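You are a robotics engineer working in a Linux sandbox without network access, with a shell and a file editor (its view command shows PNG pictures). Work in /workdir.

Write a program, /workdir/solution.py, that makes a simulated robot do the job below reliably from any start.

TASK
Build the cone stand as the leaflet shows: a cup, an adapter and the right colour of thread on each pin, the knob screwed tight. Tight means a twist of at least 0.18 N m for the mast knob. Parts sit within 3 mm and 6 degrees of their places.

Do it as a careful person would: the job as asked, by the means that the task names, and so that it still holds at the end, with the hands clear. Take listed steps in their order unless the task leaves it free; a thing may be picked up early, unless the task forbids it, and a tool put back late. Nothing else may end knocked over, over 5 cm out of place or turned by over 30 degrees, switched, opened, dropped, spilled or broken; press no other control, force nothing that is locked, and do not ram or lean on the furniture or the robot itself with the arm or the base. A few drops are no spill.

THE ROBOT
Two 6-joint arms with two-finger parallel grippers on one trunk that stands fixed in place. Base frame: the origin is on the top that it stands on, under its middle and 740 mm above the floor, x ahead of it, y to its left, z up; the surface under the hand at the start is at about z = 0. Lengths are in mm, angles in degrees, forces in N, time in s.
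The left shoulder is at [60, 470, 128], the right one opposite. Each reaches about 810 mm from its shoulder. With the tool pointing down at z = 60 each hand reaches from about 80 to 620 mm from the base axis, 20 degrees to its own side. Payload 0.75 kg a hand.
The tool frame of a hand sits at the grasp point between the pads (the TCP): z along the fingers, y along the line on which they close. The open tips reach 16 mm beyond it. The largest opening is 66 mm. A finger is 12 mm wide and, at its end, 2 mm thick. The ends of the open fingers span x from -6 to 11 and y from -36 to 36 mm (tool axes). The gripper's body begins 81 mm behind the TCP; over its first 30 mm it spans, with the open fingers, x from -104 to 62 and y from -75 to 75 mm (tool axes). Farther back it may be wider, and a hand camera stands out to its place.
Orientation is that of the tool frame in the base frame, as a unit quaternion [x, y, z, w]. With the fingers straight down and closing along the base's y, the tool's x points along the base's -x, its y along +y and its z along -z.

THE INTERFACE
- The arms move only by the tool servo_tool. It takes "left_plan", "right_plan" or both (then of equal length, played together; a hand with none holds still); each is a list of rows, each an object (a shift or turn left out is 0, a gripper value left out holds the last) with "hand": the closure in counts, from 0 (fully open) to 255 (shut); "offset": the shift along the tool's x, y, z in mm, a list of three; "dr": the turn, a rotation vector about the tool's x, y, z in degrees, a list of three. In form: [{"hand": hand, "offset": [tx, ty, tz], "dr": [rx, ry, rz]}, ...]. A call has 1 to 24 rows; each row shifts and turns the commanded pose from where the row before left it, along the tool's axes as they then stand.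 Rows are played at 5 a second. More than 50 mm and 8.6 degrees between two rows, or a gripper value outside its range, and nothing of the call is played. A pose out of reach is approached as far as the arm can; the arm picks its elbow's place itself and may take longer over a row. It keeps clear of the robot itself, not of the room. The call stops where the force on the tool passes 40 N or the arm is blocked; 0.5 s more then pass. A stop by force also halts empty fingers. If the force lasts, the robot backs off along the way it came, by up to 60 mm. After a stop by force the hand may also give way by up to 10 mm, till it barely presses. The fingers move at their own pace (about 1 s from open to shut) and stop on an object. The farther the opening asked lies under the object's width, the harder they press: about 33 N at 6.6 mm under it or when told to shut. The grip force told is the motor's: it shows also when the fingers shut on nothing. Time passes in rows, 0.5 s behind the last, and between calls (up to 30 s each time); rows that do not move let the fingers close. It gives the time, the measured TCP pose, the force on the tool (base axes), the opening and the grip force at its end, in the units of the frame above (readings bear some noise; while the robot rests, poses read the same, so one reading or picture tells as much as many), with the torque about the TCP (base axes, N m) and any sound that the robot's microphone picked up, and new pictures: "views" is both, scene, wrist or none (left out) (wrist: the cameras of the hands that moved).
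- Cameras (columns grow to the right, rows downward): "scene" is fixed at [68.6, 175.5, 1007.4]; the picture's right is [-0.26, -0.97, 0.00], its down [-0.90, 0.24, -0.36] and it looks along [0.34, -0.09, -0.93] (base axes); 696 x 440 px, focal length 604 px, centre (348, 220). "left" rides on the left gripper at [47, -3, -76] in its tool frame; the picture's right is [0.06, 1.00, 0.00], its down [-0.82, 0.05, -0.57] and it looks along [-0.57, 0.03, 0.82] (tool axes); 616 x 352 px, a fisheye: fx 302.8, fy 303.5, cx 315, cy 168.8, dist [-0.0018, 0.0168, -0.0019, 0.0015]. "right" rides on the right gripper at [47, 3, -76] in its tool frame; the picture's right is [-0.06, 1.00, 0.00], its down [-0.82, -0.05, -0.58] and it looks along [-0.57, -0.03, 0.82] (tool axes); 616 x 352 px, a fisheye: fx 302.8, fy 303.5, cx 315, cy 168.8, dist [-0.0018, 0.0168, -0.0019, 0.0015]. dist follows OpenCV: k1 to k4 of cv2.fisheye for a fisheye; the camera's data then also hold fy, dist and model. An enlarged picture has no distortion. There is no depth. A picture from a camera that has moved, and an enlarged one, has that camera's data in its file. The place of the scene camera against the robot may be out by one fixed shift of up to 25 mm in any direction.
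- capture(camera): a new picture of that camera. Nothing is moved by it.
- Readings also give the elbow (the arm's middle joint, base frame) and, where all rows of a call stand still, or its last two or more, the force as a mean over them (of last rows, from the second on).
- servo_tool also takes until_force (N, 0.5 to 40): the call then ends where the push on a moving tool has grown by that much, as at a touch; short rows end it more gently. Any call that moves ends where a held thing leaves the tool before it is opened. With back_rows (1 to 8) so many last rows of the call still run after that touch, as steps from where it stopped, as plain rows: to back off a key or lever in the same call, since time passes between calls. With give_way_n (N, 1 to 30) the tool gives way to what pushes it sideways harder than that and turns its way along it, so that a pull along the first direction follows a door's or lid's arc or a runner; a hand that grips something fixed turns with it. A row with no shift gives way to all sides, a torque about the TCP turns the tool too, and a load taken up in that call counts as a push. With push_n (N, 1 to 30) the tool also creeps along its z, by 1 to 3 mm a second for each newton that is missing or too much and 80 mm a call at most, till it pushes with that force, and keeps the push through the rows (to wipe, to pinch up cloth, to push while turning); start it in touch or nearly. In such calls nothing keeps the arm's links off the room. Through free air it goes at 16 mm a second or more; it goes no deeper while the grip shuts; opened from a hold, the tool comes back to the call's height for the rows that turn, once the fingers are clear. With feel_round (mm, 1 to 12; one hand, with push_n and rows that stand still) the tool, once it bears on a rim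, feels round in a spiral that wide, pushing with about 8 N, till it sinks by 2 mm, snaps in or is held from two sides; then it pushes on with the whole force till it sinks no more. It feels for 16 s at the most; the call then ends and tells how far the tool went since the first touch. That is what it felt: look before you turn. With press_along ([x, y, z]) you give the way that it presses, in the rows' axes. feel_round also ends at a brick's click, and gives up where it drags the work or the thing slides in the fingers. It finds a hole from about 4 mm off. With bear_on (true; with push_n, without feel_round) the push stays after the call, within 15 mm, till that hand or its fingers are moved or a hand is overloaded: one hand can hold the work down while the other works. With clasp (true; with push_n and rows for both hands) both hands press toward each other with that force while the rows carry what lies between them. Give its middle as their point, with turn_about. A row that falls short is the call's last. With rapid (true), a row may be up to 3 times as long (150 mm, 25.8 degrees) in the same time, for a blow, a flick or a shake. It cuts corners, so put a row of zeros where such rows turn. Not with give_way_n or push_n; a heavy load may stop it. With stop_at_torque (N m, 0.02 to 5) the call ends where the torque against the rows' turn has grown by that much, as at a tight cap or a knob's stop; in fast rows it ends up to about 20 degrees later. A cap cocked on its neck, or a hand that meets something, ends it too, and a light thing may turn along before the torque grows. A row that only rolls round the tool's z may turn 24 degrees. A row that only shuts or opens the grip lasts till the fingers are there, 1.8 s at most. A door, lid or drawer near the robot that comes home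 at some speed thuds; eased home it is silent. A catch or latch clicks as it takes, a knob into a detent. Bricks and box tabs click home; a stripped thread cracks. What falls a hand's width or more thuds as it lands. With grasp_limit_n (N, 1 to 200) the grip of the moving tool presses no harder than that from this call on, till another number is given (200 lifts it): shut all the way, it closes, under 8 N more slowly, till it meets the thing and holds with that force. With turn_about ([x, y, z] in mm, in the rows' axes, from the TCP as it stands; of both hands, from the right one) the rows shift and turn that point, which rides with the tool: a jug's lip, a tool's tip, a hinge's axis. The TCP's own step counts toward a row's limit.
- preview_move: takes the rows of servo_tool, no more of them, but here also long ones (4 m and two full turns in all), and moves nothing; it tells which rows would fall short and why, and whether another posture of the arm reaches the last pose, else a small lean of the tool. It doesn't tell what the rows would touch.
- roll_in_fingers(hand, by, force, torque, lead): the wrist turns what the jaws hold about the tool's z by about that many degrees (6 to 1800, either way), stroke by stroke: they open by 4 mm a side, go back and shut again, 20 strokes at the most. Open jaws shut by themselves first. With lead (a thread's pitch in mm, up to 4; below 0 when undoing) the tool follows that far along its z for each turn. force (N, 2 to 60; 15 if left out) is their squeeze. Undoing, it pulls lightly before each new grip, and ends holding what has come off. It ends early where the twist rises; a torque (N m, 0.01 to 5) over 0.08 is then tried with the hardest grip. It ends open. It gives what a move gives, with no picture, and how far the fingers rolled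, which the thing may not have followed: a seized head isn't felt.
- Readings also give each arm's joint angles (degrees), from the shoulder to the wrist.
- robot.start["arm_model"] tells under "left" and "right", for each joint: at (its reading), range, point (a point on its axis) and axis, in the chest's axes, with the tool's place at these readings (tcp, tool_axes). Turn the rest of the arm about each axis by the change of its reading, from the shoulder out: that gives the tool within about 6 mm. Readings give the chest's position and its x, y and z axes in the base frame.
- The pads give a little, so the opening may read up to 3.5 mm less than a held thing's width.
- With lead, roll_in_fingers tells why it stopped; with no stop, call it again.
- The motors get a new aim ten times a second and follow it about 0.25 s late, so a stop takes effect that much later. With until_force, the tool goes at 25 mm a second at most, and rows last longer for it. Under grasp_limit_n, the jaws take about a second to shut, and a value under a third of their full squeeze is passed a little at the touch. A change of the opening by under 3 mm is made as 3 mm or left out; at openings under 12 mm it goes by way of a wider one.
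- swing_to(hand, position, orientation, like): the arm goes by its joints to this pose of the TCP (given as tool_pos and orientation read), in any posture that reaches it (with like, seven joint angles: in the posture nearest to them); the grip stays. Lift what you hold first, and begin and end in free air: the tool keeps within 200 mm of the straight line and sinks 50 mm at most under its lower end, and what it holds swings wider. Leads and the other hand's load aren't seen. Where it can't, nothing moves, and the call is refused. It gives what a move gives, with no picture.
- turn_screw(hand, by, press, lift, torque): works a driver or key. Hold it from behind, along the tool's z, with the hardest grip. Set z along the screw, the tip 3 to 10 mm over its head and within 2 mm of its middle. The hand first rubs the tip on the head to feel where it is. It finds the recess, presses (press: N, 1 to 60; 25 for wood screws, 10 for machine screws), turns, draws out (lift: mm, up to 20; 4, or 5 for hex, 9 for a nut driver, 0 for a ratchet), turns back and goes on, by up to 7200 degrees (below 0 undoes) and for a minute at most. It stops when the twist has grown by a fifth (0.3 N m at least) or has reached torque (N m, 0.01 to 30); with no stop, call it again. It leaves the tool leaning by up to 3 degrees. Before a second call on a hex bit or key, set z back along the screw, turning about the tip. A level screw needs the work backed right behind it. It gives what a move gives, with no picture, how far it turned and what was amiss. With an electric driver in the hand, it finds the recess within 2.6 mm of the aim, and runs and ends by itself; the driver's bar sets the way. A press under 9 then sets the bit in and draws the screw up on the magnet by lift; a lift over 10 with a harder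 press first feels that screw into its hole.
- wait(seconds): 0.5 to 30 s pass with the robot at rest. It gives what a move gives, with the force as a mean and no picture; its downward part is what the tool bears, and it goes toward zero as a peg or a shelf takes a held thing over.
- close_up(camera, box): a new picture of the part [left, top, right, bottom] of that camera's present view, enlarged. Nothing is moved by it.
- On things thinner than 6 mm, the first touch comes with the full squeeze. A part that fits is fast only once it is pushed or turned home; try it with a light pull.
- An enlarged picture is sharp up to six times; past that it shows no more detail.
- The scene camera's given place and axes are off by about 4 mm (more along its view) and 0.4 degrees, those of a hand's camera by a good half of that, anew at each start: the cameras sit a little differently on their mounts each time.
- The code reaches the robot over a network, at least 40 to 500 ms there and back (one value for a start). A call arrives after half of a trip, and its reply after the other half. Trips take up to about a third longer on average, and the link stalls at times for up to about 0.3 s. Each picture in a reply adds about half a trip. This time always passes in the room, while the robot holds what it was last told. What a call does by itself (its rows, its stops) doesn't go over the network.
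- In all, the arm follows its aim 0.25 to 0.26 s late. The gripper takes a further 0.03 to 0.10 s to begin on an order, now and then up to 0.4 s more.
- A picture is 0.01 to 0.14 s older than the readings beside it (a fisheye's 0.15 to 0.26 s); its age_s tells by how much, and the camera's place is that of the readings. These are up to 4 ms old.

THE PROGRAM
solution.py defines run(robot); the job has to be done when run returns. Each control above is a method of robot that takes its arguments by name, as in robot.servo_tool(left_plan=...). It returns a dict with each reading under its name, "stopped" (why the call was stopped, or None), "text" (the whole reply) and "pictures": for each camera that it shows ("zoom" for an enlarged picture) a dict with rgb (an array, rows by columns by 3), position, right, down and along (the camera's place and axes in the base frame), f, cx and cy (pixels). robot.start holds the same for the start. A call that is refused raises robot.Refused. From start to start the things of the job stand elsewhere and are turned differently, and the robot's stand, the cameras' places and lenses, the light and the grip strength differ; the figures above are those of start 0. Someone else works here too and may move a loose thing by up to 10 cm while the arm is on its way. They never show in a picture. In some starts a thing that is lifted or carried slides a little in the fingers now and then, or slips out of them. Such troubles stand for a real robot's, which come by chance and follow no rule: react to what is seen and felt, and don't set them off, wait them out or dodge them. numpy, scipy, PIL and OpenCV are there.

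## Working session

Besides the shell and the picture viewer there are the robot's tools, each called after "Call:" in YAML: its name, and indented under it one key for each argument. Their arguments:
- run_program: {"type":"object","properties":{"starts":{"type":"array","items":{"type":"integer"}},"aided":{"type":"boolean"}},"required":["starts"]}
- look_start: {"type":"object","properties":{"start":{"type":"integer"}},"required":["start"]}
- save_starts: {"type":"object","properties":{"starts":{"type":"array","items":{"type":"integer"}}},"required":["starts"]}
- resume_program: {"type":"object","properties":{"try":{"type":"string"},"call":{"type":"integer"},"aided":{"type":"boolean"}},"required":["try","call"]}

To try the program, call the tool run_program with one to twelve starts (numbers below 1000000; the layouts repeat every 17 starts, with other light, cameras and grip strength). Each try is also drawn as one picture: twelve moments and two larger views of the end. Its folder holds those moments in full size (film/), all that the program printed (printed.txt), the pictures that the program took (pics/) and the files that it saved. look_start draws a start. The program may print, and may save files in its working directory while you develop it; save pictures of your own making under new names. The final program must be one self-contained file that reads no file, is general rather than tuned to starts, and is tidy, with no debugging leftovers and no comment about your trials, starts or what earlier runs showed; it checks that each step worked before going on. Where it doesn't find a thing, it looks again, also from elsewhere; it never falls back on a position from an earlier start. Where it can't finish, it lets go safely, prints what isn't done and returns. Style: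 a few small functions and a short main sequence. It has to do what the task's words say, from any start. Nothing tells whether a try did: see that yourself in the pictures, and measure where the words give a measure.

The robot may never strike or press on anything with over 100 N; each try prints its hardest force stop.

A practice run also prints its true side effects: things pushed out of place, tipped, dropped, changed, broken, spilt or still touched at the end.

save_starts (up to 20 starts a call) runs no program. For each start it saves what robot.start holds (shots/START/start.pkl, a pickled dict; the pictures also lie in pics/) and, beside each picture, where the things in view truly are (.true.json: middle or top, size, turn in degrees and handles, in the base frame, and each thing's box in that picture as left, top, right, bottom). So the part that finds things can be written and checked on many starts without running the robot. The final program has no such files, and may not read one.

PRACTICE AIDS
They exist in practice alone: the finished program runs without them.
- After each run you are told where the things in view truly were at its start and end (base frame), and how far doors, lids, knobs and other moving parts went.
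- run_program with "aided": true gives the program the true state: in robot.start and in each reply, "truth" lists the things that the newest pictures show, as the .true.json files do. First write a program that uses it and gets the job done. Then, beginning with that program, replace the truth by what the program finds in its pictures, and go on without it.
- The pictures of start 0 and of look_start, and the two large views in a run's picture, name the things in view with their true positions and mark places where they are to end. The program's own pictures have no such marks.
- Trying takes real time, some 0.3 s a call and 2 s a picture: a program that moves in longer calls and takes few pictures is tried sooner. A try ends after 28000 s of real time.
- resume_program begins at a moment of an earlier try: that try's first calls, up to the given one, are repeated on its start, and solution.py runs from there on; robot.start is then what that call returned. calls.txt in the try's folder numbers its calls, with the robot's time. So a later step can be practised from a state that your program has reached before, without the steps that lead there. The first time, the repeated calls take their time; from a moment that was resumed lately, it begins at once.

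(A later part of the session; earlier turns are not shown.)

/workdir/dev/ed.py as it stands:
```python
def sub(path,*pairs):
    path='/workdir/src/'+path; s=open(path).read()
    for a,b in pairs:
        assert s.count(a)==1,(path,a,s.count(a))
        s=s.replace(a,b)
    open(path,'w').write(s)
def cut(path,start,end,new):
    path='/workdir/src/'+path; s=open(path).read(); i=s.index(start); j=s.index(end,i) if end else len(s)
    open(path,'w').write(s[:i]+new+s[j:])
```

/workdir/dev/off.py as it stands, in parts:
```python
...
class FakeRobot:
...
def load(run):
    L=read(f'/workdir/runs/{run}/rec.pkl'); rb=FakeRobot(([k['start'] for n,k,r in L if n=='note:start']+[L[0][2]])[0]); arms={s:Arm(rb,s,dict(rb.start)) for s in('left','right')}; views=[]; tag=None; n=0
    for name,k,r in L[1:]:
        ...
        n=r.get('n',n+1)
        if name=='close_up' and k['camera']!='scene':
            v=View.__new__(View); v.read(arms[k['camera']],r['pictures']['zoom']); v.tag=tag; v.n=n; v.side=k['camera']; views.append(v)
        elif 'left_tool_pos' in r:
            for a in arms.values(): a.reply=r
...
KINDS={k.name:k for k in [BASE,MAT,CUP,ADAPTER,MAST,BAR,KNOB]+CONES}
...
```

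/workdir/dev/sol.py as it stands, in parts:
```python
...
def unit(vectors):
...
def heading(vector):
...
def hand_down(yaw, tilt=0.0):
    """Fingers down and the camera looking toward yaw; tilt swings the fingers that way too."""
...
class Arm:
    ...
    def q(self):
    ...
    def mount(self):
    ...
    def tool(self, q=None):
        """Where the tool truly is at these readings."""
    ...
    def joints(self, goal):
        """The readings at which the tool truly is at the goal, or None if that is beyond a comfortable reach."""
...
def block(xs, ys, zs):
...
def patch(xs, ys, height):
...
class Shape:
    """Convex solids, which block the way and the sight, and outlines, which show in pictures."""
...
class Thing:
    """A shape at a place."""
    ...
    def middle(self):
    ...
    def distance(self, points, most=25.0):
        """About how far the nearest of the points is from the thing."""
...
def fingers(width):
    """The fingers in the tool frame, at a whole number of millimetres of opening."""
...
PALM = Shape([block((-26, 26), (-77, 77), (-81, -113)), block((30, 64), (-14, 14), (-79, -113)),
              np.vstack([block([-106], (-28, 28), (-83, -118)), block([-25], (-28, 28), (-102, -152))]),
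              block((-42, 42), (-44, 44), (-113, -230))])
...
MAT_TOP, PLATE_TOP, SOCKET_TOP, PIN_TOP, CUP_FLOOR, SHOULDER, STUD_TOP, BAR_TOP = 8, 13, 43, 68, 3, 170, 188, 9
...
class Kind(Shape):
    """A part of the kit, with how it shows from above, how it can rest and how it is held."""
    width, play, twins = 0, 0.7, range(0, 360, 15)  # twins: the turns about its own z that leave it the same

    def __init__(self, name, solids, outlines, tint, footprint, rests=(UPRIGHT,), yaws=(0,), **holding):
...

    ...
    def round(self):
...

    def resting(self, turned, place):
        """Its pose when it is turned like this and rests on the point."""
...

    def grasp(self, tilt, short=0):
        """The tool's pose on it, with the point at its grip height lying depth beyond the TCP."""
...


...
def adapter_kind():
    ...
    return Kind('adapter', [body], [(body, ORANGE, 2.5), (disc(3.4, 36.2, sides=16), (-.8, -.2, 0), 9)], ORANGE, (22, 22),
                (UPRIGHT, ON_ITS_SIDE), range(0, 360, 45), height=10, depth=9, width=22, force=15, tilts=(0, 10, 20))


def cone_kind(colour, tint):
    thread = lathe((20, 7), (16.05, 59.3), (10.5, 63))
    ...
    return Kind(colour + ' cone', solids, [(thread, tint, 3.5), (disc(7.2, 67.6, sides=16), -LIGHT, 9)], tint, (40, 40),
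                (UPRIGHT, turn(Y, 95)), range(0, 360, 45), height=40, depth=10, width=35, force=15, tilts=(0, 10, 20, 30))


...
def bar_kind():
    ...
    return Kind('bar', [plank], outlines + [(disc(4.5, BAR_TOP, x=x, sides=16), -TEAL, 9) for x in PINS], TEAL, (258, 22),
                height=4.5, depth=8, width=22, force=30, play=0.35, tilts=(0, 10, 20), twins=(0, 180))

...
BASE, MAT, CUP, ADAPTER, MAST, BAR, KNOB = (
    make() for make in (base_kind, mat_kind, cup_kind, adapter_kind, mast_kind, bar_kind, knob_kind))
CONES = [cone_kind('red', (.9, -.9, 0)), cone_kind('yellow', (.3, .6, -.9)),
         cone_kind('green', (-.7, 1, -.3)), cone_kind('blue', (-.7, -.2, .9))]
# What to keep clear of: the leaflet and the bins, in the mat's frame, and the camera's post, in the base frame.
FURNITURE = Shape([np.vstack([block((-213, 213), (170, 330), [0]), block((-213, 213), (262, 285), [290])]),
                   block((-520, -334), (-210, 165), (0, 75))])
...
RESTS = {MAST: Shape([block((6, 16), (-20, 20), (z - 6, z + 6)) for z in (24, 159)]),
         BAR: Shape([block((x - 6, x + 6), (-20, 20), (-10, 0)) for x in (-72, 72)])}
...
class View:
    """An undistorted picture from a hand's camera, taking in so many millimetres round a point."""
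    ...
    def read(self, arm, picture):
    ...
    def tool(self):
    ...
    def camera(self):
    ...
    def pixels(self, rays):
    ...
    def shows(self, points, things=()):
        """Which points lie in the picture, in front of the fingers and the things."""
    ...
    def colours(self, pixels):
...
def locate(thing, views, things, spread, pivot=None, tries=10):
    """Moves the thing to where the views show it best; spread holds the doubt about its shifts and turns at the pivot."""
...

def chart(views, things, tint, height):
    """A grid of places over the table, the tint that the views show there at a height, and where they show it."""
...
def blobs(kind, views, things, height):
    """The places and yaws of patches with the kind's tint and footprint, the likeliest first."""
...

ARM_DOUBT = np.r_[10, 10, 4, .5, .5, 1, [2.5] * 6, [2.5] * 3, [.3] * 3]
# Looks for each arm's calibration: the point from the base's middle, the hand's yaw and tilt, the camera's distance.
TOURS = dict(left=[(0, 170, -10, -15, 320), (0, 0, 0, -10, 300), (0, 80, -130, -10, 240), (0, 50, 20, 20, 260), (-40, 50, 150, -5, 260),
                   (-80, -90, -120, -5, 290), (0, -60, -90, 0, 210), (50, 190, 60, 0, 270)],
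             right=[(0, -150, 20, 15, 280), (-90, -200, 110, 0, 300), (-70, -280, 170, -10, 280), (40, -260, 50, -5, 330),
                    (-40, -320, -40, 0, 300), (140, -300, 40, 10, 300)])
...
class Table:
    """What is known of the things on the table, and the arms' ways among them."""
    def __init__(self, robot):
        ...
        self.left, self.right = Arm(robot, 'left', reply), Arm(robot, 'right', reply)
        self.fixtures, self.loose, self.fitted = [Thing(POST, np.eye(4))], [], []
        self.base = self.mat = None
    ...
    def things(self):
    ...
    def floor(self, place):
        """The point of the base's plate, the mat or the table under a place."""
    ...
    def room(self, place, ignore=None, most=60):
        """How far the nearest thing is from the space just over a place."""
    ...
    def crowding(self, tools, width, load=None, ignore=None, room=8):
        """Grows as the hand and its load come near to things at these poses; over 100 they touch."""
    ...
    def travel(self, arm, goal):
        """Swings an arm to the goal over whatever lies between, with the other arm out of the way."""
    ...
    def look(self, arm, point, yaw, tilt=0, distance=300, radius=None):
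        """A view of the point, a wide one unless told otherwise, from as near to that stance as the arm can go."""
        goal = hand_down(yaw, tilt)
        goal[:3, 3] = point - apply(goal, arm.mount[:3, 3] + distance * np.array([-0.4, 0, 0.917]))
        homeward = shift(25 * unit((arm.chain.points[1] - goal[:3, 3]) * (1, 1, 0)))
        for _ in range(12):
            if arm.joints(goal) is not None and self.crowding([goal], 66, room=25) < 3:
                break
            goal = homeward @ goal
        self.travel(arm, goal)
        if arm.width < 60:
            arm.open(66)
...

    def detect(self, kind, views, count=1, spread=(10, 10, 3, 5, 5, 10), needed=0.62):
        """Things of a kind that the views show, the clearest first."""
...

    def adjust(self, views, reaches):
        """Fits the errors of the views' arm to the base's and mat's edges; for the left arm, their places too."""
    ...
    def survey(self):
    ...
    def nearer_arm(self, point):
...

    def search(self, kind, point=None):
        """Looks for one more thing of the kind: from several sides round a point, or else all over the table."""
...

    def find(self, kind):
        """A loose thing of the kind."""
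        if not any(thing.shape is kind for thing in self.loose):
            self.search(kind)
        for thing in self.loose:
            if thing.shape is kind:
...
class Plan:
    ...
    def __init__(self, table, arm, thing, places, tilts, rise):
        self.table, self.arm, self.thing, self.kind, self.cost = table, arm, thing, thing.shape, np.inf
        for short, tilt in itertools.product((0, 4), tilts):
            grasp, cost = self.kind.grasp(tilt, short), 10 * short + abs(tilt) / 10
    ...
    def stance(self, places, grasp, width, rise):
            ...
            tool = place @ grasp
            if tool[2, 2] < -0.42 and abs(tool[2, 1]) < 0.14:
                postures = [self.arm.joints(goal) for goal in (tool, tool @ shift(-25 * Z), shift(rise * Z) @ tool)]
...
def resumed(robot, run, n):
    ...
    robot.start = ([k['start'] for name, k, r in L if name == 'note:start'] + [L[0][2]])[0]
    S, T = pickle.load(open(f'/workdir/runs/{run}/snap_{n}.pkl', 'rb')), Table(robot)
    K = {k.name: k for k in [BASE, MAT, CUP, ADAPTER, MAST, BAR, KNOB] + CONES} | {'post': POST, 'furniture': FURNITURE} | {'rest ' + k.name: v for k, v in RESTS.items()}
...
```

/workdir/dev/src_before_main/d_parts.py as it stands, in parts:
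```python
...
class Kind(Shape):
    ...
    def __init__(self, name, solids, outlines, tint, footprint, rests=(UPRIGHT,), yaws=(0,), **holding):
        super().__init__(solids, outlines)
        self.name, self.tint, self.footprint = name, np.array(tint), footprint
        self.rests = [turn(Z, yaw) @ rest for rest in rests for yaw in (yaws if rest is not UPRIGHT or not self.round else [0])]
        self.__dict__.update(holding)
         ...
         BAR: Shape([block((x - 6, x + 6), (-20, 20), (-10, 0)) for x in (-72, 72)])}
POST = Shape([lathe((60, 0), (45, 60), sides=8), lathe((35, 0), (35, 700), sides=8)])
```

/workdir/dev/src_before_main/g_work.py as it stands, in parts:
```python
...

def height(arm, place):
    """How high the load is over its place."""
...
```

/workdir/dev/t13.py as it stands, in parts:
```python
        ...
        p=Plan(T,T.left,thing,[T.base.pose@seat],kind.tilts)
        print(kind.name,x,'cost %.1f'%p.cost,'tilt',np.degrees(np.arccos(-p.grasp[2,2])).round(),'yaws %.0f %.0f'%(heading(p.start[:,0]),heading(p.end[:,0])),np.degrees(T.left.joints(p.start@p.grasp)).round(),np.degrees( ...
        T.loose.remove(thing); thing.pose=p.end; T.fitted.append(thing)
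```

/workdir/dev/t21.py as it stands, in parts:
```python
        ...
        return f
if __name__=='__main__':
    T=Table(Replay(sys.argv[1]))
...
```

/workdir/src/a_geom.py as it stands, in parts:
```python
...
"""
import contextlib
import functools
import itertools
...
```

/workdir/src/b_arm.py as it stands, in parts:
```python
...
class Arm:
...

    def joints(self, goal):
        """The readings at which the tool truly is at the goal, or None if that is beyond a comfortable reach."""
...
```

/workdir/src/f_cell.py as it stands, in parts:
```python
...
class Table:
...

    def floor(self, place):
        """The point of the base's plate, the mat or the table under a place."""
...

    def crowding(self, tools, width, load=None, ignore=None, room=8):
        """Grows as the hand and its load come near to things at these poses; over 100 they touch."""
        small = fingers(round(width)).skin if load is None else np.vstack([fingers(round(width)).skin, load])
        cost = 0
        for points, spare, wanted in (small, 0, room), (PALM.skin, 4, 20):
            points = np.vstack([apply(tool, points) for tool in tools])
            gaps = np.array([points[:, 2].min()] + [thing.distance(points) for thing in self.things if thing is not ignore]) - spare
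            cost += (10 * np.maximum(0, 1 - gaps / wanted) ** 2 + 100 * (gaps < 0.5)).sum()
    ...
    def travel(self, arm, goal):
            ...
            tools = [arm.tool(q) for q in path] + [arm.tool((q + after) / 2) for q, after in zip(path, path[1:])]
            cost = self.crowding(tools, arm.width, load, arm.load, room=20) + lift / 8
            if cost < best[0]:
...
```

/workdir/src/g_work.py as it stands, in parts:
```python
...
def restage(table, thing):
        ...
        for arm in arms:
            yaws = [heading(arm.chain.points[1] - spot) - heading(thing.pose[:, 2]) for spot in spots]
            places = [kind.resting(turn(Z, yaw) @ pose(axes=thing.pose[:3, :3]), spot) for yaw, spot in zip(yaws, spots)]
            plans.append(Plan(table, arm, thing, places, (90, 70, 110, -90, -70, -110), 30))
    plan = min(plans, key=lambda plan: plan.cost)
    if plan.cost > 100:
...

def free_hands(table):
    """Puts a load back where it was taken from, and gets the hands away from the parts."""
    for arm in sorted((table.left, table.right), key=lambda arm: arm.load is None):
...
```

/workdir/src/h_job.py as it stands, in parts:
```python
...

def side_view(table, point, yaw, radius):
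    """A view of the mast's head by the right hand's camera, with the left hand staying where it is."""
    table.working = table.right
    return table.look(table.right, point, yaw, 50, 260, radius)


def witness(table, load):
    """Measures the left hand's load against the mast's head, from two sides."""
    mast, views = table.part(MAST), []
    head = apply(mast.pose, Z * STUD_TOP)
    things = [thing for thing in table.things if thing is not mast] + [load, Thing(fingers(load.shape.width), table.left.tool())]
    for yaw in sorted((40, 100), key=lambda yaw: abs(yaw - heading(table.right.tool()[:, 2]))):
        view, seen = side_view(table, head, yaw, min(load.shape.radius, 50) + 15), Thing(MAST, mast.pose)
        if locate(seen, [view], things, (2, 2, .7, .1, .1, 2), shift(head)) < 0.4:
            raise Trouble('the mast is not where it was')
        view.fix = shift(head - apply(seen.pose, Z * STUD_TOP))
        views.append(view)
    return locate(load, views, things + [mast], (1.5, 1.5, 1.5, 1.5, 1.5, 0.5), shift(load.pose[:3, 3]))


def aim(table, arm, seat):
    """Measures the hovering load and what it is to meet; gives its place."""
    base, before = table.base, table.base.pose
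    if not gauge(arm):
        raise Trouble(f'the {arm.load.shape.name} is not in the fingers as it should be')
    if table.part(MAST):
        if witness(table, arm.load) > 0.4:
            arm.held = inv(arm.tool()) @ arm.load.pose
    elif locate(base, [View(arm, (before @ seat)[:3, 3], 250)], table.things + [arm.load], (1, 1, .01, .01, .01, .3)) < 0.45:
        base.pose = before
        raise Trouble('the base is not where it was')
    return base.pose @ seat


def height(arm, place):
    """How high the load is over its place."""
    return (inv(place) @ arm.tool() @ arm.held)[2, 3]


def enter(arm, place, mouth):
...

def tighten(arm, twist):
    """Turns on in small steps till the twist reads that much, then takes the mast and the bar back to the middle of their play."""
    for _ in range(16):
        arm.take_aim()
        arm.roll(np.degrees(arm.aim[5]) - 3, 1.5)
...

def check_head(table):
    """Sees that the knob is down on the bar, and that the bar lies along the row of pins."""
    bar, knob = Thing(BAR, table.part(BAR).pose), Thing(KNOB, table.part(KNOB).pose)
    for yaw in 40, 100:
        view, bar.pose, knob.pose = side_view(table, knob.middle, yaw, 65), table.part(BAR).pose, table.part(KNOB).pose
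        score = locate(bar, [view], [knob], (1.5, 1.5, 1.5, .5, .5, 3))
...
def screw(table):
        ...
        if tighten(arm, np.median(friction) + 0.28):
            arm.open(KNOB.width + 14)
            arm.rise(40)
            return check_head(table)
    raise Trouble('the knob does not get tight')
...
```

```bash
cd /workdir/dev; cat > sv.py <<'E'
"""survey bench: caches the survey views of recorded runs"""
from off import *
import glob,os,re
def short(n):
    n=n.split(); return {'spool':'cup','thread':'bar','square':'mast','mast':'knob'}.get(n[0],{'stand':'base' if n[-1]=='base' else 'mat','adapter':'adapter'}.get(n[1]) if n[0]=='cone' else n[0]+' cone')
def head(run,upto):
    """the first calls of a record"""
    p=f'/tmp/head_{run}_{upto}.pkl'
    if not os.path.exists(p):
        L=[]
        with open(f'/workdir/runs/{run}/rec.pkl','rb') as f:
            while True:
                try: x=pickle.load(f)
                except EOFError: break
                if x[2] and x[2].get('n',0)>upto: break
                L.append(x)
        pickle.dump(L,open(p,'wb'))
    return pickle.load(open(p,'rb'))
def bench(run):
    n=min(int(re.search(r'snap_(\d+)',p)[1]) for p in glob.glob(f'/workdir/runs/{run}/snap_*'))
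    L=head(run,n); rb=FakeRobot(L[0][2]); T=Table(rb); S=pickle.load(open(f'/workdir/runs/{run}/snap_{n}.pkl','rb')); V=[]
    for a in T.left,T.right: a.errors=S[a.side]['errors']
    for name,k,r in L[1:]:
        if name=='close_up':
            v=View.__new__(View); v.read(getattr(T,k['camera']),r['pictures']['zoom']); v.n=r['n']; V.append(v)
        elif r and 'left_tool_pos' in r: T.left.reply.update(r)
    P=dict(S['fixtures']); T.mat,T.base=Thing(MAT,P['mat']),Thing(BASE,P['base']); T.fixtures+=[Thing(FURNITURE,T.mat.pose),T.mat,T.base]
    tr=tab.things(int(run.split('start')[1])%17); b=[t for t in tr if short(t['name'])=='base'][0]
    F=T.base.pose@inv(shift(*b['centre'][:2],8)@turn(Z,b['yaw']))
    return T,V,[(short(t['name']),apply(F,t['centre']),t.get('tilt',0)) for t in tr if short(t['name']) not in('base','mat')],S
RUNS=[r.split('/')[-2] for r in sorted(glob.glob('/workdir/runs/*/snap_40.pkl'))]
if __name__=='__main__':
    for run in RUNS:
        if not run.startswith('025'): continue
        T,V,tr,S=bench(run); things=[Thing(KINDS[n],p) for n,p in S['loose']]; out={}
        for t in things:
            m=min(tr,key=lambda x:norm(x[1]-t.middle))
            for side in 'left','right':
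                C=[]
                for v in V:
                    if v.arm.side!=side: continue
                    P=apply(t.pose,t.shape.skin); P=P[v.shows(P,things+T.fixtures)]
                    if len(P)>10: C.append(np.median(v.colours(v.pixels(apply(inv(v.camera),P))[None])[0],0))
                if C: out.setdefault((m[0],side),np.median(C,0))
        print(run[-3:],' '.join('%s/%s%s'%(k[0][:3],k[1][0],tuple(int(x) for x in c)) for k,c in sorted(out.items()) if k[1]=='right' or k[0] in('adapter','cup')).replace(', ',','))
E
time python3 sv.py
```

```text
102 ada/l(203,119,66) ada/r(173,109,63) bar/r(106,160,149) blu/r(91,101,121) cup/l(221,211,196) cup/r(172,163,151) gre/r(108,116,88) kno/r(96,91,88) mas/r(197,189,181) red/r(139,67,63) yel/r(169,142,83)
103 ada/l(160,100,59) ada/r(180,136,85) bar/r(74,132,106) blu/r(79,84,99) cup/l(199,198,190) cup/r(177,173,162) gre/r(82,100,71) kno/r(80,80,77) mas/r(164,159,150) yel/r(139,122,69)
104 ada/l(164,105,73) ada/r(176,124,97) bar/r(88,166,156) blu/r(95,109,136) cup/l(209,208,203) cup/r(185,188,186) gre/r(100,128,94) kno/r(96,99,101) mas/r(188,190,189) red/r(149,96,76) yel/r(169,154,94)
105 ada/l(158,107,83) ada/r(172,128,108) bar/r(91,157,165) blu/r(95,121,161) cup/l(200,199,193) cup/r(195,201,204) gre/r(101,136,110) kno/r(99,102,107) mas/r(207,216,220) red/r(161,113,106) yel/r(191,172,106)
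106 ada/l(159,103,72) ada/r(168,113,74) bar/r(72,144,147) blu/r(94,105,134) cup/l(189,193,193) cup/r(173,172,174) gre/r(106,121,98) kno/r(99,85,80) mas/r(147,146,150) red/r(144,86,80) yel/r(166,145,98)
108 ada/l(178,111,64) ada/r(145,88,54) bar/r(71,116,105) blu/r(84,87,104) cup/l(210,205,194) cup/r(168,160,145) gre/r(104,112,86) kno/r(89,82,72) mas/r(158,147,135) red/r(128,73,54) yel/r(151,124,61)
109 ada/l(165,107,72) ada/r(138,97,63) bar/r(77,147,132) blu/r(87,97,118) cup/l(191,193,189) cup/r(172,173,168) gre/r(99,114,91) kno/r(87,89,88) mas/r(170,172,168) red/r(157,67,65) yel/r(145,134,84)
110 ada/l(178,111,65) ada/r(168,109,64) bar/r(75,142,133) blu/r(92,102,127) cup/l(226,227,224) cup/r(191,189,180) gre/r(99,119,90) kno/r(90,89,90) mas/r(176,175,168) red/r(144,87,83) yel/r(162,142,82)
111 ada/l(176,115,80) ada/r(165,114,74) bar/r(89,137,125) blu/r(98,107,122) cup/l(196,200,198) cup/r(174,170,162) gre/r(87,118,72) kno/r(102,100,97) mas/r(188,186,181) red/r(144,85,76) yel/r(160,137,79)
112 ada/l(174,95,49) ada/r(165,102,57) bar/r(91,143,144) blu/r(95,107,132) cup/l(217,204,186) cup/r(188,189,184) gre/r(101,125,98) kno/r(93,95,96) mas/r(160,161,159) yel/r(166,148,86)
113 ada/l(175,117,78) ada/r(163,114,74) bar/r(81,146,148) blu/r(103,111,142) cup/l(228,220,210) cup/r(185,185,184) kno/r(94,94,96) mas/r(182,182,182) red/r(152,92,84) yel/r(163,143,80)
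real	0m6.302s
user	0m5.625s
sys	0m0.375s
```

```bash
cd /workdir/dev; sed -i 's/P=apply(t.pose,t.shape.skin); P=P\[v.shows(P,things+T.fixtures)\]/P=apply(t.pose,t.shape.middle+.6*(t.shape.skin-t.shape.middle)); P=P[v.shows(P,[x for x in things if x is not t]+T.fixtures)]/' sv.py; cat > t22.py <<'E'
from sv import *
import collections
D=collections.defaultdict(list)
for run in RUNS:
    T,V,tr,S=bench(run); things=[Thing(KINDS[n],p) for n,p in S['loose']]
    for t in things:
        m=min(tr,key=lambda x:norm(x[1]-t.middle))
        if norm(m[1]-t.middle)>8: continue
        for v in V:
            P=apply(t.pose,t.shape.middle+.6*(t.shape.skin-t.shape.middle)); s=v.shows(P,[x for x in things if x is not t]+T.fixtures)
            if s.mean()>.6: D[m[0]].append(np.median(v.colours(v.pixels(apply(inv(v.camera),P[s]))[None])[0],0))
for k,C in D.items():
    C=np.array(C); H=cv2.cvtColor((C/255).astype(np.float32)[None],cv2.COLOR_RGB2HSV)[0]; h=(H[:,0]+60)%360-60
    print(k,len(C),np.median(C,0),'hue',np.percentile(h,[0,3,50,97,100]).round(),'sat',np.percentile(H[:,1],[0,3,50,97,100]),'val',np.percentile(H[:,2],[0,3,50,97,100]))
print(RUNS)
E
python3 t22.py
```

```text
bar 101 [ 83. 170. 172.] hue [171. 172. 181. 187. 188.] sat [0.31 0.39 0.52 0.58 0.59] val [0.55 0.58 0.68 0.85 0.88]
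cup 179 [248. 243. 236.] hue [-60.   0.  45. 215. 280.] sat [0.   0.   0.02 0.13 0.14] val [0.8  0.83 0.97 1.   1.  ]
red cone 48 [146.75  51.    51.  ] hue [-4. -3.  0.  3. 14.] sat [0.27 0.52 0.68 0.74 0.76] val [0.45 0.49 0.58 0.74 0.79]
yellow cone 79 [163. 139.  47.] hue [42. 42. 46. 49. 50.] sat [0.64 0.65 0.71 0.78 0.79] val [0.45 0.5  0.64 0.81 0.84]
green cone 80 [64.   97.25 60.  ] hue [ 87.  95. 117. 128. 131.] sat [0.13 0.21 0.4  0.46 0.51] val [0.27 0.29 0.38 0.62 0.67]
blue cone 110 [ 52.  73. 115.] hue [217. 218. 220. 222. 224.] sat [0.42 0.44 0.55 0.64 0.64] val [0.28 0.35 0.45 0.6  0.67]
adapter 207 [171.   92.5  43. ] hue [20. 21. 23. 25. 30.] sat [0.57 0.65 0.75 0.8  0.83] val [0.52 0.54 0.67 0.9  0.99]
knob 99 [78. 78. 79.] hue [-60. -60. 216. 256. 283.] sat [0.   0.01 0.05 0.13 0.14] val [0.17 0.21 0.32 0.46 0.5 ]
mast 59 [220. 222. 221.] hue [  0.   0.  60. 240. 280.] sat [0.   0.   0.02 0.15 0.15] val [0.59 0.64 0.88 1.   1.  ]
['025_start102', '025_start103', '025_start104', '025_start105', '025_start106', '025_start108', '025_start109', '025_start110', '025_start111', '025_start112', '025_start113']
```

```bash
cd /workdir/dev; cat > e_tmp.py <<'E'
from ed import *
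sub('a_geom.py',("import contextlib\n","import colorsys\nimport contextlib\n"))
sub('d_parts.py',("    width, play, twins = 0, 0.7, range(0, 360, 15)  # twins: the turns about its own z that leave it the same\n",
"    width, play, hues, twins = 0, 0.7, None, range(0, 360, 15)  # twins: the turns about its own z that leave it the same\n"),
("width=22, force=15, tilts=(0, 10, 20))","width=22, force=15, tilts=(0, 10, 20), hues=(12, 35))"),
("def cone_kind(colour, tint):","def cone_kind(colour, tint, hues):"),
("force=15, tilts=(0, 10, 20, 30))","force=15, tilts=(0, 10, 20, 30), hues=hues)"),
("tilts=(0, 10, 20), twins=(0, 180))","tilts=(0, 10, 20), twins=(0, 180), hues=(155, 203))"),
("""CONES = [cone_kind('red', (.9, -.9, 0)), cone_kind('yellow', (.3, .6, -.9)),
         cone_kind('green', (-.7, 1, -.3)), cone_kind('blue', (-.7, -.2, .9))]""",
"""CONES = [cone_kind('red', (.9, -.9, 0), (-30, 15)), cone_kind('yellow', (.3, .6, -.9), (35, 70)),
         cone_kind('green', (-.7, 1, -.3), (75, 155)), cone_kind('blue', (-.7, -.2, .9), (203, 260))]"""))
sub('e_vision.py',('''def chart(views''','''def coloured(thing, views, things):
    """Whether the views show the colour of the thing's kind inside its outline."""
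    kind, colours = thing.shape, []
    points = apply(thing.pose, kind.middle + 0.6 * (kind.skin - kind.middle))
    for view in views:
        shown = view.shows(points, [other for other in things if other is not thing])
        colours += list(view.colours(view.pixels(apply(inv(view.camera), points))[None])[0, shown])
    hue, saturation, _ = colorsys.rgb_to_hsv(*np.median(colours or [[255, 0, 255]], 0))
    return saturation < 0.3 if kind.hues is None else saturation > 0.1 and kind.hues[0] < (360 * hue + 60) % 360 - 60 < kind.hues[1]


def chart(views'''))
E
python3 e_tmp.py; ./build.sh; cat > t23.py <<'E'
from sv import *
import sol; sol.note=lambda *a,**k: None
def cands(self,kind,views,count,tr):
    height=dict(mast=28,bar=26).get(kind.name,MAT_TOP+2+kind.middle[2]*.7); spread=(10,10,3,5,5,10); out=[]
    spots=(spot for spot in blobs(kind,views,self.fixtures[:2],height) if self.room(spot[0])>min(10,kind.width/3))
    for place,yaw in itertools.islice(spots,count+4):
        point=self.floor(place)+Z*dict(mast=10,bar=10).get(kind.name,0)
        near=[view for view in views if view.shows(np.r_[place,height][None],self.fixtures[:2])[0]]
        near=sorted(near,key=lambda view:norm(view.camera[:3,3]-point))[:4]
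        offs=[0] if kind.round else (-10,0,10)
        G=[Thing(kind,kind.resting(turn(Z,yaw)@rest,point+turn(Z,yaw)[:3,0]*o)) for rest in kind.rests for o in offs]
        sc=[locate(g,near,self.things,spread,tries=1) for g in G]; best=G[np.argmax(sc)]
        scores=sorted(locate(Thing(kind,best.pose),[view],self.things,(1,1,.5,.3,.3,.3),tries=1) for view in near)
        d=min([norm(t[1]-best.middle) for t in tr if t[0]==kind.name] or [999])
        out.append((max(sc),np.mean(scores[-2:]),coloured(best,near,self.things),d,len(near),best))
        if sum(o[0]>.8 and o[2] for o in out)>=count: break
    return out
for run in RUNS:
    T,V,tr,S=bench(run); t0=time.process_time(); s=''
    for kind,count in [(BAR,1),(MAST,1),(CUP,4),*((c,1) for c in CONES),(ADAPTER,4),(KNOB,1)]:
        o=cands(T,kind,V,count,tr); T.loose+=[x[5] for x in sorted(o,key=lambda x:-x[0]) if x[3]<6][:count]
        good=[x for x in o if x[3]<6]; bad=[x for x in o if x[3]>=6 and x[2]]
        s+=' %s:'%kind.name[:3]+(','.join('%.2f/%.2f%s'%(x[0],x[1],'' if x[2] else 'C') for x in sorted(good,key=lambda x:x[0])[:1]) or 'NONE')+('[%d]'%len(good) if len(good)!=count else '')+''.join('(!%.2f/%.2f d%d)'%(x[0],x[1],x[3]) for x in sorted(bad,key=lambda x:-x[0])[:1])
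    print(run[-3:],'%.0fs'%(time.process_time()-t0),s,flush=True)
E
time python3 t23.py
```

```text
102 26s  bar:0.89/0.92 mas:0.84/0.85 cup:0.66/0.67(!0.18/0.24 d376) red:0.80/0.80 yel:0.83/0.88 gre:0.83/0.88 blu:0.89/0.89 ada:0.71/0.86(!0.44/0.42 d33) kno:0.93/0.88
103 26s  bar:0.96/0.92 mas:0.90/0.90(!0.71/0.66 d443) cup:0.76/0.73(!0.14/0.17 d172) red:0.78/0.72 yel:0.91/0.90 gre:0.93/0.91 blu:0.96/0.91 ada:0.90/0.86 kno:0.96/0.88
104 25s  bar:0.96/0.93 mas:0.91/0.90 cup:0.71/0.69(!0.17/0.20 d382) red:0.85/0.77 yel:0.93/0.91 gre:0.89/0.87 blu:0.95/0.91 ada:0.91/0.87 kno:0.96/0.88
105 26s  bar:0.91/0.92 mas:0.90/0.90 cup:0.72/0.70(!0.17/0.18 d356) red:0.85/0.89 yel:0.68/0.84(!0.42/0.45 d528) gre:0.79/0.85(!0.31/0.30 d699) blu:0.82/0.91 ada:0.90/0.90 kno:0.81/0.88
106 21s  bar:0.93/0.92 mas:0.89/0.88 cup:0.69/0.69(!0.15/0.15 d361) red:0.84/0.83 yel:0.91/0.87 gre:0.88/0.90 blu:0.93/0.89 ada:0.87/0.84 kno:0.94/0.88
108 20s  bar:0.94/0.92 mas:0.85/0.90 cup:0.68/0.65(!0.12/0.13 d56) red:0.91/0.85 yel:0.88/0.84 gre:0.92/0.88 blu:0.95/0.90 ada:0.83/0.79 kno:0.91/0.85
109 24s  bar:0.95/0.92 mas:0.90/0.88 cup:0.74/0.72(!0.10/0.12 d350) red:0.79/0.80 yel:0.91/0.90 gre:0.91/0.89 blu:0.97/0.91 ada:0.90/0.87 kno:0.96/0.88
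110 21s  bar:0.96/0.93 mas:0.92/0.92 cup:0.74/0.72(!0.20/0.22 d504) red:0.96/0.90 yel:0.94/0.91 gre:0.91/0.89 blu:0.96/0.91 ada:0.90/0.87 kno:0.96/0.88
111 25s  bar:0.94/0.92 mas:0.90/0.90(!0.70/0.68 d425) cup:0.72/0.68(!0.14/0.16 d389) red:0.77/0.90 yel:0.83/0.90 gre:0.74/0.75 blu:0.92/0.91 ada:0.87/0.87 kno:0.86/0.84
112 21s  bar:0.91/0.93 mas:0.92/0.91 cup:0.74/0.72(!0.13/0.16 d383) red:0.84/0.76 yel:0.95/0.90 gre:0.89/0.85 blu:0.94/0.90 ada:0.87/0.87 kno:0.97/0.88
113 30s  bar:0.73/0.93(!0.53/0.57 d61) mas:0.88/0.89 cup:0.68/0.86(!0.16/0.22 d447) red:0.76/0.89 yel:0.63/0.78 gre:0.42/0.60 blu:0.87/0.90 ada:0.79/0.91(!0.40/0.41 d32) kno:0.95/0.88
real	3m21.985s
user	4m24.983s
sys	0m1.026s
```

```bash
cd /workdir/dev; cat > e_tmp.py <<'E'
from ed import *
cut('f_cell.py','    def detect(self','    def adjust(','''    def detect(self, kind, views, count=1, spread=(10, 10, 3, 5, 5, 10), needed=0.55):
        """Things of a kind that the views show, the clearest first."""
        found, height = [], dict(mat=MAT_TOP, base=20, mast=28, bar=26).get(kind.name, MAT_TOP + 2 + kind.middle[2] * 0.7)
        spots = (spot for spot in blobs(kind, views, self.fixtures[:2], height) if self.room(spot[0]) > min(10, kind.width / 3))
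        for place, yaw in itertools.islice(spots, count + 4):
            point = self.floor(place) + Z * dict(mat=-MAT_TOP, mast=10, bar=10).get(kind.name, 0)
            near = [view for view in views if view.shows(np.r_[place, height][None], self.fixtures[:2])[0]]
            near = sorted(near, key=lambda view: norm(view.camera[:3, 3] - point))[:4]
            guesses = [Thing(kind, kind.resting(turn(Z, yaw) @ rest, point + slid * turn(Z, yaw)[:3, 0]))
                       for rest in kind.rests for slid in ((-10, 0, 10) if kind in RESTS else (0,))]
            score, best = max(((locate(guess, near, self.things, spread, tries=1), guess) for guess in guesses), key=lambda fit: fit[0])
            if kind.width and 0.3 < score < 0.65:
                score = locate(best, near, self.things, (6, 6, 5, 10, 10, 10))
            note('detect', kind=kind.name, place=place, score=score, middle=best.middle, z=best.pose[:3, 2])
            if score > needed and (not kind.width or coloured(best, near, self.things)):
                found.append((score, best))
            clear = []
            for score, thing in sorted(found, key=lambda fit: -fit[0]):
                if all(norm(thing.middle - other.middle) > 15 for _, other in clear):
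                    clear.append((score, thing))
            found = clear[:count]
            if len(found) == count and found[-1][0] > (0.65 if kind.round else 0.8):
                break
        return [thing for _, thing in found]

''')
cut('f_cell.py','    def search(self','    def find(self','''    def search(self, kind, point):
        """Looks from several sides round a point for one more thing of the kind, and tells whether there is one."""
        arm, views = self.nearer_arm(point), []
        for yaw in -35, 45, -100, 110:
            views.append(self.look(arm, self.floor(point), heading(point - arm.chain.points[1]) + yaw))
            for thing in self.detect(kind, views) if len(views) > 1 else ():
                note('refound', kind=kind.name, middle=thing.middle, z=thing.pose[:3, 2])
                self.loose.insert(0, thing)
                return True
        return False

    def scour(self, kind):
        """Looks all over the table for one more thing of the kind."""
        for y, x in itertools.product((0, 180, 360, -180, -360), (-150, 0, 130)):
            point = self.floor(self.base.pose[:3, 3] + (x, y, 0))
            arm = self.nearer_arm(point)
            for thing in self.detect(kind, [self.look(arm, point, heading(point - arm.chain.points[1]))]):
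                if self.search(kind, thing.middle):
                    return

''')
sub('f_cell.py',("            self.search(kind)\n","            self.scour(kind)\n"),
("(-40, 50, 150, -5, 260)","(-40, 50, 135, -5, 260)"),("(-70, -280, 170, -10, 280)","(-70, -280, 160, -10, 280)"),
("ARM_DOUBT = np.r_[10, 10, 4,","ARM_DOUBT = np.r_[25, 10, 4,"),
('''        goal = hand_down(yaw, tilt)
        goal[:3, 3] = point - apply(goal, arm.mount[:3, 3] + distance * np.array([-0.4, 0, 0.917]))
        homeward = shift(25 * unit((arm.chain.points[1] - goal[:3, 3]) * (1, 1, 0)))
        for _ in range(12):
            if arm.joints(goal) is not None and self.crowding([goal], 66, room=25) < 3:
                break
            goal = homeward @ goal
        self.travel(arm, goal)
''','''        for homeward, swing in itertools.product(range(0, 300, 25), (0, -15, 15)):
            goal = hand_down(yaw + swing, tilt)
            goal[:3, 3] = point - apply(goal, arm.mount[:3, 3] + distance * np.array([-0.4, 0, 0.917]))
            goal[:3, 3] += homeward * unit((arm.chain.points[1] - goal[:3, 3]) * (1, 1, 0))
            if arm.joints(goal) is not None and self.crowding([goal], 66, room=25) < 3:
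                break
        self.travel(arm, goal)
'''))
sub('g_work.py',("itertools.product((0, 4), tilts)","itertools.product((0, 3, 6), tilts)"),("abs(tool[2, 1]) < 0.14","abs(tool[2, 1]) < 0.55"))
E
python3 e_tmp.py; ./build.sh; cat > t24.py <<'E'
from sv import *
import sol; sol.note=lambda *a,**k: None
for run in RUNS:
    T,V,tr,S=bench(run); t0=time.process_time()
    Table.calibrate=lambda s,a: V if a is s.left else []
    T.survey(); s=''
    for n,p,tilt in tr:
        m=[t for t in T.loose if t.shape.name==n]
        d=min([norm(t.middle-p) for t in m] or [999])
        if d>3: s+=' %s d=%.0f'%(n,d)
    print(run[-3:],'%.0fs'%(time.process_time()-t0),len(T.loose),s,flush=True)
    pickle.dump([(t.shape.name,t.pose) for t in T.loose],open(f'/tmp/loose_{run}.pkl','wb'))
E
time python3 t24.py; grep -h "fit sight" ../runs/025*/log.txt | awk -F'[][]' '{split($2,a," "); if (a[1]^2+a[2]^2>16) print}' | head -20
```

```text
102 20s 15 
103 19s 15 
104 18s 15 
105 20s 15  red cone d=3
106 20s 15 
108 20s 15 
109 21s 15 
110 20s 15 
111 21s 15  red cone d=3
112 20s 15 
113 27s 15 
384   fit sight mast score=0.93 tries=2 moved=[-0.21 -4.07  0.3   0.47  0.54  0.08]
451   fit sight mast score=0.71 tries=10 moved=[ 0.19  6.01 -0.85 -0.25  0.11 -0.  ]
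386   fit sight mast score=0.90 tries=4 moved=[ 2.3   9.97 -4.65 -2.71  0.15 -1.88]
264   fit sight yellow cone score=0.19 tries=10 moved=[-14.25   0.39  -0.18   0.01  -0.16  -2.95]
297   fit sight yellow cone score=0.20 tries=10 moved=[-14.29   0.44  -0.25   0.06  -0.18  -3.07]
331   fit sight yellow cone score=0.06 tries=10 moved=[-12.61   0.59  -0.08   0.03   0.     0.18]
376   fit sight green cone score=0.06 tries=10 moved=[ 0.38  4.05  0.28 -0.25 -0.5  -0.04]
406   fit sight green cone score=0.90 tries=2 moved=[ 0.36  4.07  1.06  1.93 -0.14 -0.05]
real	2m44.807s
user	3m46.741s
sys	0m0.983s
```

```bash
cd /workdir/dev; cat > t25.py <<'E'
from sv import *
import sol; sol.note=lambda *a,**k: None
def state(run,k):
    T,V,tr,S=bench(run); T.loose=[Thing(KINDS[n],p) for n,p in pickle.load(open(f'/tmp/loose_{run}.pkl','rb'))]
    T.fixtures+=[Thing(RESTS[t.shape],t.pose) for t in T.loose if t.shape in RESTS]
    for kind,x,z,m in STEPS[:k]:
        T.forget(T.find(kind)); T.fitted.append(Thing(kind,T.base.pose@shift(x,0,z)))
    return T
def fake_pick(T,plan):
    a=plan.arm; q=np.degrees(a.joints(plan.start@plan.grasp)); tool=plan.start@plan.grasp
    print('   ',a.side,'cost %.1f'%plan.cost,'grasp',plan.grasp[:3,3],'%.0f'%np.degrees(np.arctan2(plan.grasp[0,2],-plan.grasp[2,2])),'roll %.0f'%np.degrees(np.arcsin(tool[2,1])),'q',q.round(),'end',plan.end[:3,3],plan.end[:3,2]); a.load=plan.thing
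def fake_down(T,arm,place): arm.load.pose=place; arm.load=None
sol.pick,sol.set_down=fake_pick,fake_down
if __name__=='__main__':
  for run in RUNS:
    for k in 8,10:
        T=state(run,k); kind,x,z,m=STEPS[k]; th=T.find(kind)
        if th.pose[2,2]>.98: continue
        print(run,kind.name,th.middle,th.pose[:3,2]); t0=time.process_time()
        try: fetch(T,kind,T.base.pose@shift(x,0,z),m-z+HOVER)
        except Trouble as e: print('    TROUBLE',e)
        print('    cpu %.1f'%(time.process_time()-t0))
E
python3 t25.py
```

```text
025_start102 red cone [ 508.41 -215.64   17.71] [-0.18 -0.98 -0.11]
    right cost 7.5 grasp [ 7.07  0.   47.07] -45 roll -0 q [  11.   29.  106.   73.   49. -123.] end [170. -60.   0.] [0. 0. 1.]
    left cost 0.0 grasp [-0.  0. 50.] 0 roll 0 q [78. 43. 58.  3. 80.  5.] end [380.75 271.98  24.  ] [0. 0. 1.]
    cpu 0.6
025_start103 red cone [ 578.87 -140.64   17.8 ] [ 0.98  0.19 -0.1 ]
    right cost 23.1 grasp [ 9.4   0.   36.58] -110 roll -16 q [  28.   52.   48.   12.   63. -164.] end [263.04  10.9   29.79] [-0.39 -0.92 -0.1 ]
    right cost 20.8 grasp [ 8.19  0.   45.74] -55 roll 14 q [ 57.  18. 118.  77.  20. -76.] end [250. -20.   8.] [0. 0. 1.]
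    left cost 0.0 grasp [-0.  0. 50.] 0 roll 0 q [69. 39. 65. -2. 75. -7.] end [368.76 261.54  24.  ] [0. 0. 1.]
    cpu 1.2
025_start104 red cone [ 581.89 -139.2    17.58] [ 0.99 -0.13 -0.11]
    right cost 26.1 grasp [ 9.4   0.   36.58] -110 roll -15 q [  31.   50.   51.    4.   58. -140.] end [263.02  10.88  30.25] [-0.39 -0.92 -0.11]
    right cost 21.7 grasp [ 8.19  0.   45.74] -55 roll 15 q [ 58.  18. 118.  80.  18. -77.] end [250. -20.   8.] [0. 0. 1.]
    left cost 0.0 grasp [-0.  0. 50.] 0 roll 0 q [69. 39. 64. -2. 76.  7.] end [368.16 258.07  24.  ] [0. 0. 1.]
    cpu 0.9
025_start106 red cone [ 420.93 -235.12   17.12] [ 0.02 -1.   -0.08]
    right cost 8.5 grasp [ 7.07  0.   47.07] -45 roll 2 q [  10.   27.  110.   67.   57. -125.] end [250. -20.   8.] [0. 0. 1.]
    left cost 0.0 grasp [-0.  0. 50.] 0 roll 0 q [69. 39. 64. -2. 75. -5.] end [367.49 258.91  24.  ] [0. 0. 1.]
    cpu 0.7
025_start109 red cone [ 582.33 -193.58   18.07] [ 0.87 -0.48 -0.11]
    right cost 12.3 grasp [ 9.4   0.   36.58] -110 roll 0 q [  31.   52.   47.  -10.   75. -119.] end [177.62  32.6   22.79] [-0.23 -0.97 -0.11]
    right cost 21.1 grasp [ 7.07  0.   47.07] -45 roll -15 q [  83.   18.  129. -136.   24.  133.] end [170. -60.   0.] [0. 0. 1.]
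    left cost 0.0 grasp [-0.  0. 50.] 0 roll 0 q [78. 42. 59.  0. 79.  6.] end [378.98 263.25  24.  ] [0. 0. 1.]
    cpu 1.1
025_start111 green cone [ 368.48 -243.47   18.5 ] [-0.01 -1.   -0.01]
    right cost 7.7 grasp [ 7.07  0.   47.07] -45 roll 1 q [  13.   17.  124.   67.   51. -127.] end [170. -80.   0.] [0. 0. 1.]
    left cost 0.0 grasp [-0.  0. 50.] 0 roll 0 q [79. 48. 48. -4. 85.  4.] end [373.3   88.75  24.  ] [0. 0. 1.]
    cpu 0.5
025_start112 red cone [ 592.7  -103.18   17.7 ] [ 0.99 -0.06 -0.1 ]
    right cost 89.9 grasp [15.04  0.   34.53] -110 roll -30 q [  27.   46.   63.   26.   44. -150.] end [177.65  32.66  21.7 ] [-0.23 -0.97 -0.1 ]
    right cost 21.3 grasp [ 7.07  0.   47.07] -45 roll 14 q [  69.   16.  130.  139.   22. -129.] end [170. -60.   0.] [0. 0. 1.]
    left cost 0.0 grasp [-0.  0. 50.] 0 roll 0 q [78. 43. 59.  1. 79.  6.] end [379.32  44.92  24.  ] [0. 0. 1.]
    cpu 1.1
025_start113 green cone [ 385.4  -177.39   37.55] [ 0.01 -0.23  0.97]
    right cost 1.0 grasp [-0.  0. 50.] 0 roll 2 q [ 39.  12. 111.  11.  47. -56.] end [170. -60.   0.] [0. 0. 1.]
    left cost 0.0 grasp [-0.  0. 50.] 0 roll 0 q [78. 42. 59.  6. 81.  4.] end [394.97 113.33  24.  ] [0. 0. 1.]
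    cpu 0.3
```

```bash
cd /workdir/dev; cat > e_tmp.py <<'E'
from ed import *
sub('b_arm.py',('''    def joints(self, goal):''','''    def body(self):
        """The hand and its load, as things."""
        tool = self.tool()
        load = [Thing(self.load.shape, tool @ self.held)] if self.load else []
        return [Thing(PALM, tool), Thing(fingers(round(self.width)), tool)] + load

    def joints(self, goal):'''))
sub('f_cell.py',("def crowding(self, tools, width, load=None, ignore=None, room=8):","def crowding(self, tools, width, load=None, ignore=None, room=8, beside=()):"),
("[thing.distance(points) for thing in self.things if thing is not ignore]) - spare","[thing.distance(points) for thing in things]) - spare"),
("        cost = 0\n","        cost, things = 0, [thing for thing in (*self.things, *beside) if thing is not ignore]\n"),
("cost = self.crowding(tools, arm.width, load, arm.load, room=20) + lift / 8","cost = self.crowding(tools, arm.width, load, room=20, beside=self.other(arm).body()) + lift / 8"),
("self.crowding([goal], 66, room=25) < 3","self.crowding([goal], 66, room=25, beside=self.other(arm).body()) < 3"),
('''    def floor(self, place):''','''    def other(self, arm):
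        return self.left if arm is self.right else self.right

    def floor(self, place):'''))
sub('g_work.py',("""            yaws = [heading(arm.chain.points[1] - spot) - heading(thing.pose[:, 2]) for spot in spots]
            places = [kind.resting(turn(Z, yaw) @ pose(axes=thing.pose[:3, :3]), spot) for yaw, spot in zip(yaws, spots)]
            plans.append(Plan(table, arm, thing, places, (90, 70, 110, -90, -70, -110), 30))
""","""            places = [kind.resting(turn(Z, heading(arm.chain.points[1] - spot) + yaw) @ kind.rests[-1], spot) for spot in spots for yaw in (-65, 65)]
            plans.append(Plan(table, arm, thing, places, [way * tilt for tilt in (70, 90, 110, 125, 140) for way in (1, -1)], 30))
"""),("kind.rests[-1], spot)","kind.lying, spot)"))
sub('d_parts.py',("        self.name, self.tint, self.footprint = name, np.array(tint), footprint\n","        self.name, self.tint, self.footprint, self.lying = name, np.array(tint), footprint, rests[-1]\n"),
("POST = Shape(","""SOCKET = Shape([block((-12.5, 12.5), (-12.5, 12.5), (12, 42.6))], [(patch((-6.45, 6.45), (-6.45, 6.45), 42.7), -LIGHT, 1.5)])
POST = Shape("""))
cut('h_job.py','def side_view','def height','''def side_view(table, point, yaw, radius):
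    """A view from the side by the right hand's camera, at a yaw to the row of pins, with the left hand staying where it is."""
    table.working, low = table.right, point[2] < 100
    return table.look(table.right, point, heading(table.base.pose[:, 0]) % 180 + yaw, 40 if low else 50, 320 if low else 260, radius)


def witness(table, load):
    """Measures the left hand's load against the socket or the mast's head, from two sides."""
    if load.shape is MAST:
        mate, mouth = Thing(SOCKET, table.base.pose), apply(table.base.pose, Z * SOCKET_TOP)
        views = [View(table.left, mouth + 20 * Z, 45), side_view(table, mouth + 20 * Z, -42, 45)]
    else:
        mate, mouth = table.part(MAST), apply(table.part(MAST).pose, Z * STUD_TOP)
        yaws = sorted((-50, 10), key=lambda yaw: abs(yaw + 90 - heading(table.right.tool()[:, 2])))
        views = [side_view(table, mouth, yaw, min(load.shape.radius, 50) + 15) for yaw in yaws]
    things = [thing for thing in table.things if thing is not mate] + table.left.body()[:2]
    for view in views:
        seen = Thing(mate.shape, mate.pose)
        if locate(seen, [view], things + [load], (2, 2, .7, .1, .1, 2), shift(mouth)) < 0.4:
            raise Trouble('the socket or the mast is not where it was')
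        view.fix = shift(mouth - apply(seen.pose @ inv(mate.pose), mouth))
    if locate(load, views, things + [mate], (1.5, 1.5, 1.5, 1.5, 1.5, 0.5), shift(load.pose[:3, 3])) > 0.4:
        table.left.held = inv(table.left.tool()) @ load.pose


def aim(table, arm, seat):
    """Measures the hovering load and what it is to meet; gives its place."""
    base, before = table.base, table.base.pose
    if not gauge(arm):
        raise Trouble(f'the {arm.load.shape.name} is not in the fingers as it should be')
    if arm.load.shape in (MAST, BAR, KNOB):
        witness(table, arm.load)
    elif locate(base, [View(arm, (before @ seat)[:3, 3], 250)], table.things + [arm.load], (1, 1, .01, .01, .01, .3)) < 0.45:
        base.pose = before
        raise Trouble('the base is not where it was')
    return base.pose @ seat


''')
cut('h_job.py','def tighten','def check_head','''def steady(table):
    """Sets the right hand's fingers round the bar's end, so that the knob cannot drag the bar askew."""
    arm, bar = table.right, table.part(BAR).pose
    fork = bar @ turn(Z, -1.5 + 180 * (bar[1, 0] > 0)) @ shift(112, 0, BAR_TOP / 2) @ hand_down(180, 70)
    table.working = arm
    table.travel(arm, backed_off(arm, fork))
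    arm.slide(fork @ shift(-3 * Z), pace=12)
    arm.settle(fork, 1.0)
    arm.open(BAR.width + 4)


def tighten(arm, twist):
    """Turns on in small steps, and tells whether the twist got to read that much."""
    for _ in range(16):
        arm.take_aim()
        arm.roll(np.degrees(arm.aim[5]) - 3, 1.5)
        note('slow', Tq=arm.reply['left_ft_torque'][2], q=arm.reply['left_joint angles'][6], heard=arm.reply.get('heard'))
        if arm.reply['left_ft_torque'][2] > twist:
            return True
    return False


''')
sub('h_job.py',("    for yaw in 40, 100:\n","    for yaw in -50, 10:\n"),
("    for _ in range(16):\n        regrip(table, 12)","    steady(table)\n    for _ in range(16):\n        regrip(table, 12)"),
("""            arm.open(KNOB.width + 14)
            arm.rise(40)
""","""            free_hands(table)
"""))
E
python3 e_tmp.py; cat > xr.py <<'E'
def run(robot):
    robot=dev_start(robot); T=resumed(robot,RUN,CALL)
    for kind,x,z,mouth in STEPS[len(T.fitted):STOP]:
        snap(T); fit(T,kind,shift(x,0,z),mouth-z)
    for action in free_hands, lambda table: table.park(table.right), lambda table: table.park(table.left): action(T)
E
cat > res.sh <<'E'
#!/bin/bash
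# res.sh RUN CALL [STOP]
(echo "RUN,CALL,STOP='$1',$2,${3:-99}"; cat /workdir/dev/xr.py) > /tmp/xr.py; /workdir/dev/build.sh /tmp/xr.py
E
chmod +x res.sh; ./res.sh 025_start106 381; python3 t25.py | grep -A3 "103\|104\|109\|112"
```

```text
025_start103 red cone [ 578.87 -140.64   17.8 ] [ 0.98  0.19 -0.1 ]
    right cost 16.3 grasp [-8.19  0.   34.26] 125 roll 1 q [ 35.  45.  63. -14.  47.  31.] end [227.49   4.91  29.19] [ 0.67 -0.74 -0.09]
    right cost 23.3 grasp [ 8.19  0.   45.74] -55 roll 0 q [  49.   32.   92.   48.   63. -110.] end [250. -20.   8.] [0. 0. 1.]
    left cost 0.0 grasp [-0.  0. 50.] 0 roll 0 q [69. 39. 65. -2. 75. -7.] end [368.76 261.54  24.  ] [0. 0. 1.]
--
025_start104 red cone [ 581.89 -139.2    17.58] [ 0.99 -0.13 -0.11]
    right cost 23.9 grasp [-6.43  0.   32.34] 140 roll 0 q [ 42.  46.  69. -47.  44.  78.] end [227.48   4.9   29.19] [ 0.67 -0.74 -0.09]
    right cost 21.8 grasp [ 8.19  0.   45.74] -55 roll 0 q [  50.   31.   92.   48.   60. -109.] end [250. -20.   8.] [0. 0. 1.]
    left cost 0.0 grasp [-0.  0. 50.] 0 roll 0 q [69. 39. 64. -2. 76.  7.] end [368.16 258.07  24.  ] [0. 0. 1.]
    cpu 1.2
025_start106 red cone [ 420.93 -235.12   17.12] [ 0.02 -1.   -0.08]
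--
025_start109 red cone [ 582.33 -193.58   18.07] [ 0.87 -0.48 -0.11]
    right cost 12.6 grasp [ 9.4   0.   36.58] -110 roll 0 q [  31.   52.   47.  -10.   75. -119.] end [203.06 -54.17  21.19] [-0.98 -0.17 -0.09]
    right cost 24.3 grasp [-8.19  0.   45.74] 55 roll -15 q [ 93.  16. 122. -64.  42. -42.] end [170.   0.   0.] [0. 0. 1.]
    left cost 0.0 grasp [-0.  0. 50.] 0 roll 0 q [77. 30. 81.  0. 69.  4.] end [378.98 263.25  24.  ] [0. 0. 1.]
--
025_start112 red cone [ 592.7  -103.18   17.7 ] [ 0.99 -0.06 -0.1 ]
    right cost 62.6 grasp [-8.36  0.   30.04] 140 roll 15 q [ 39.  42.  77. -46.  29.  93.] end [203.06 -54.18  21.19] [-0.98 -0.17 -0.09]
    right cost 24.2 grasp [-8.19  0.   45.74] 55 roll -15 q [ 92.  15. 124. -62.  42. -38.] end [170.   0.   0.] [0. 0. 1.]
    left cost 0.0 grasp [-0.  0. 50.] 0 roll 0 q [77. 30. 81.  1. 69.  5.] end [379.32  44.92  24.  ] [0. 0. 1.]
```

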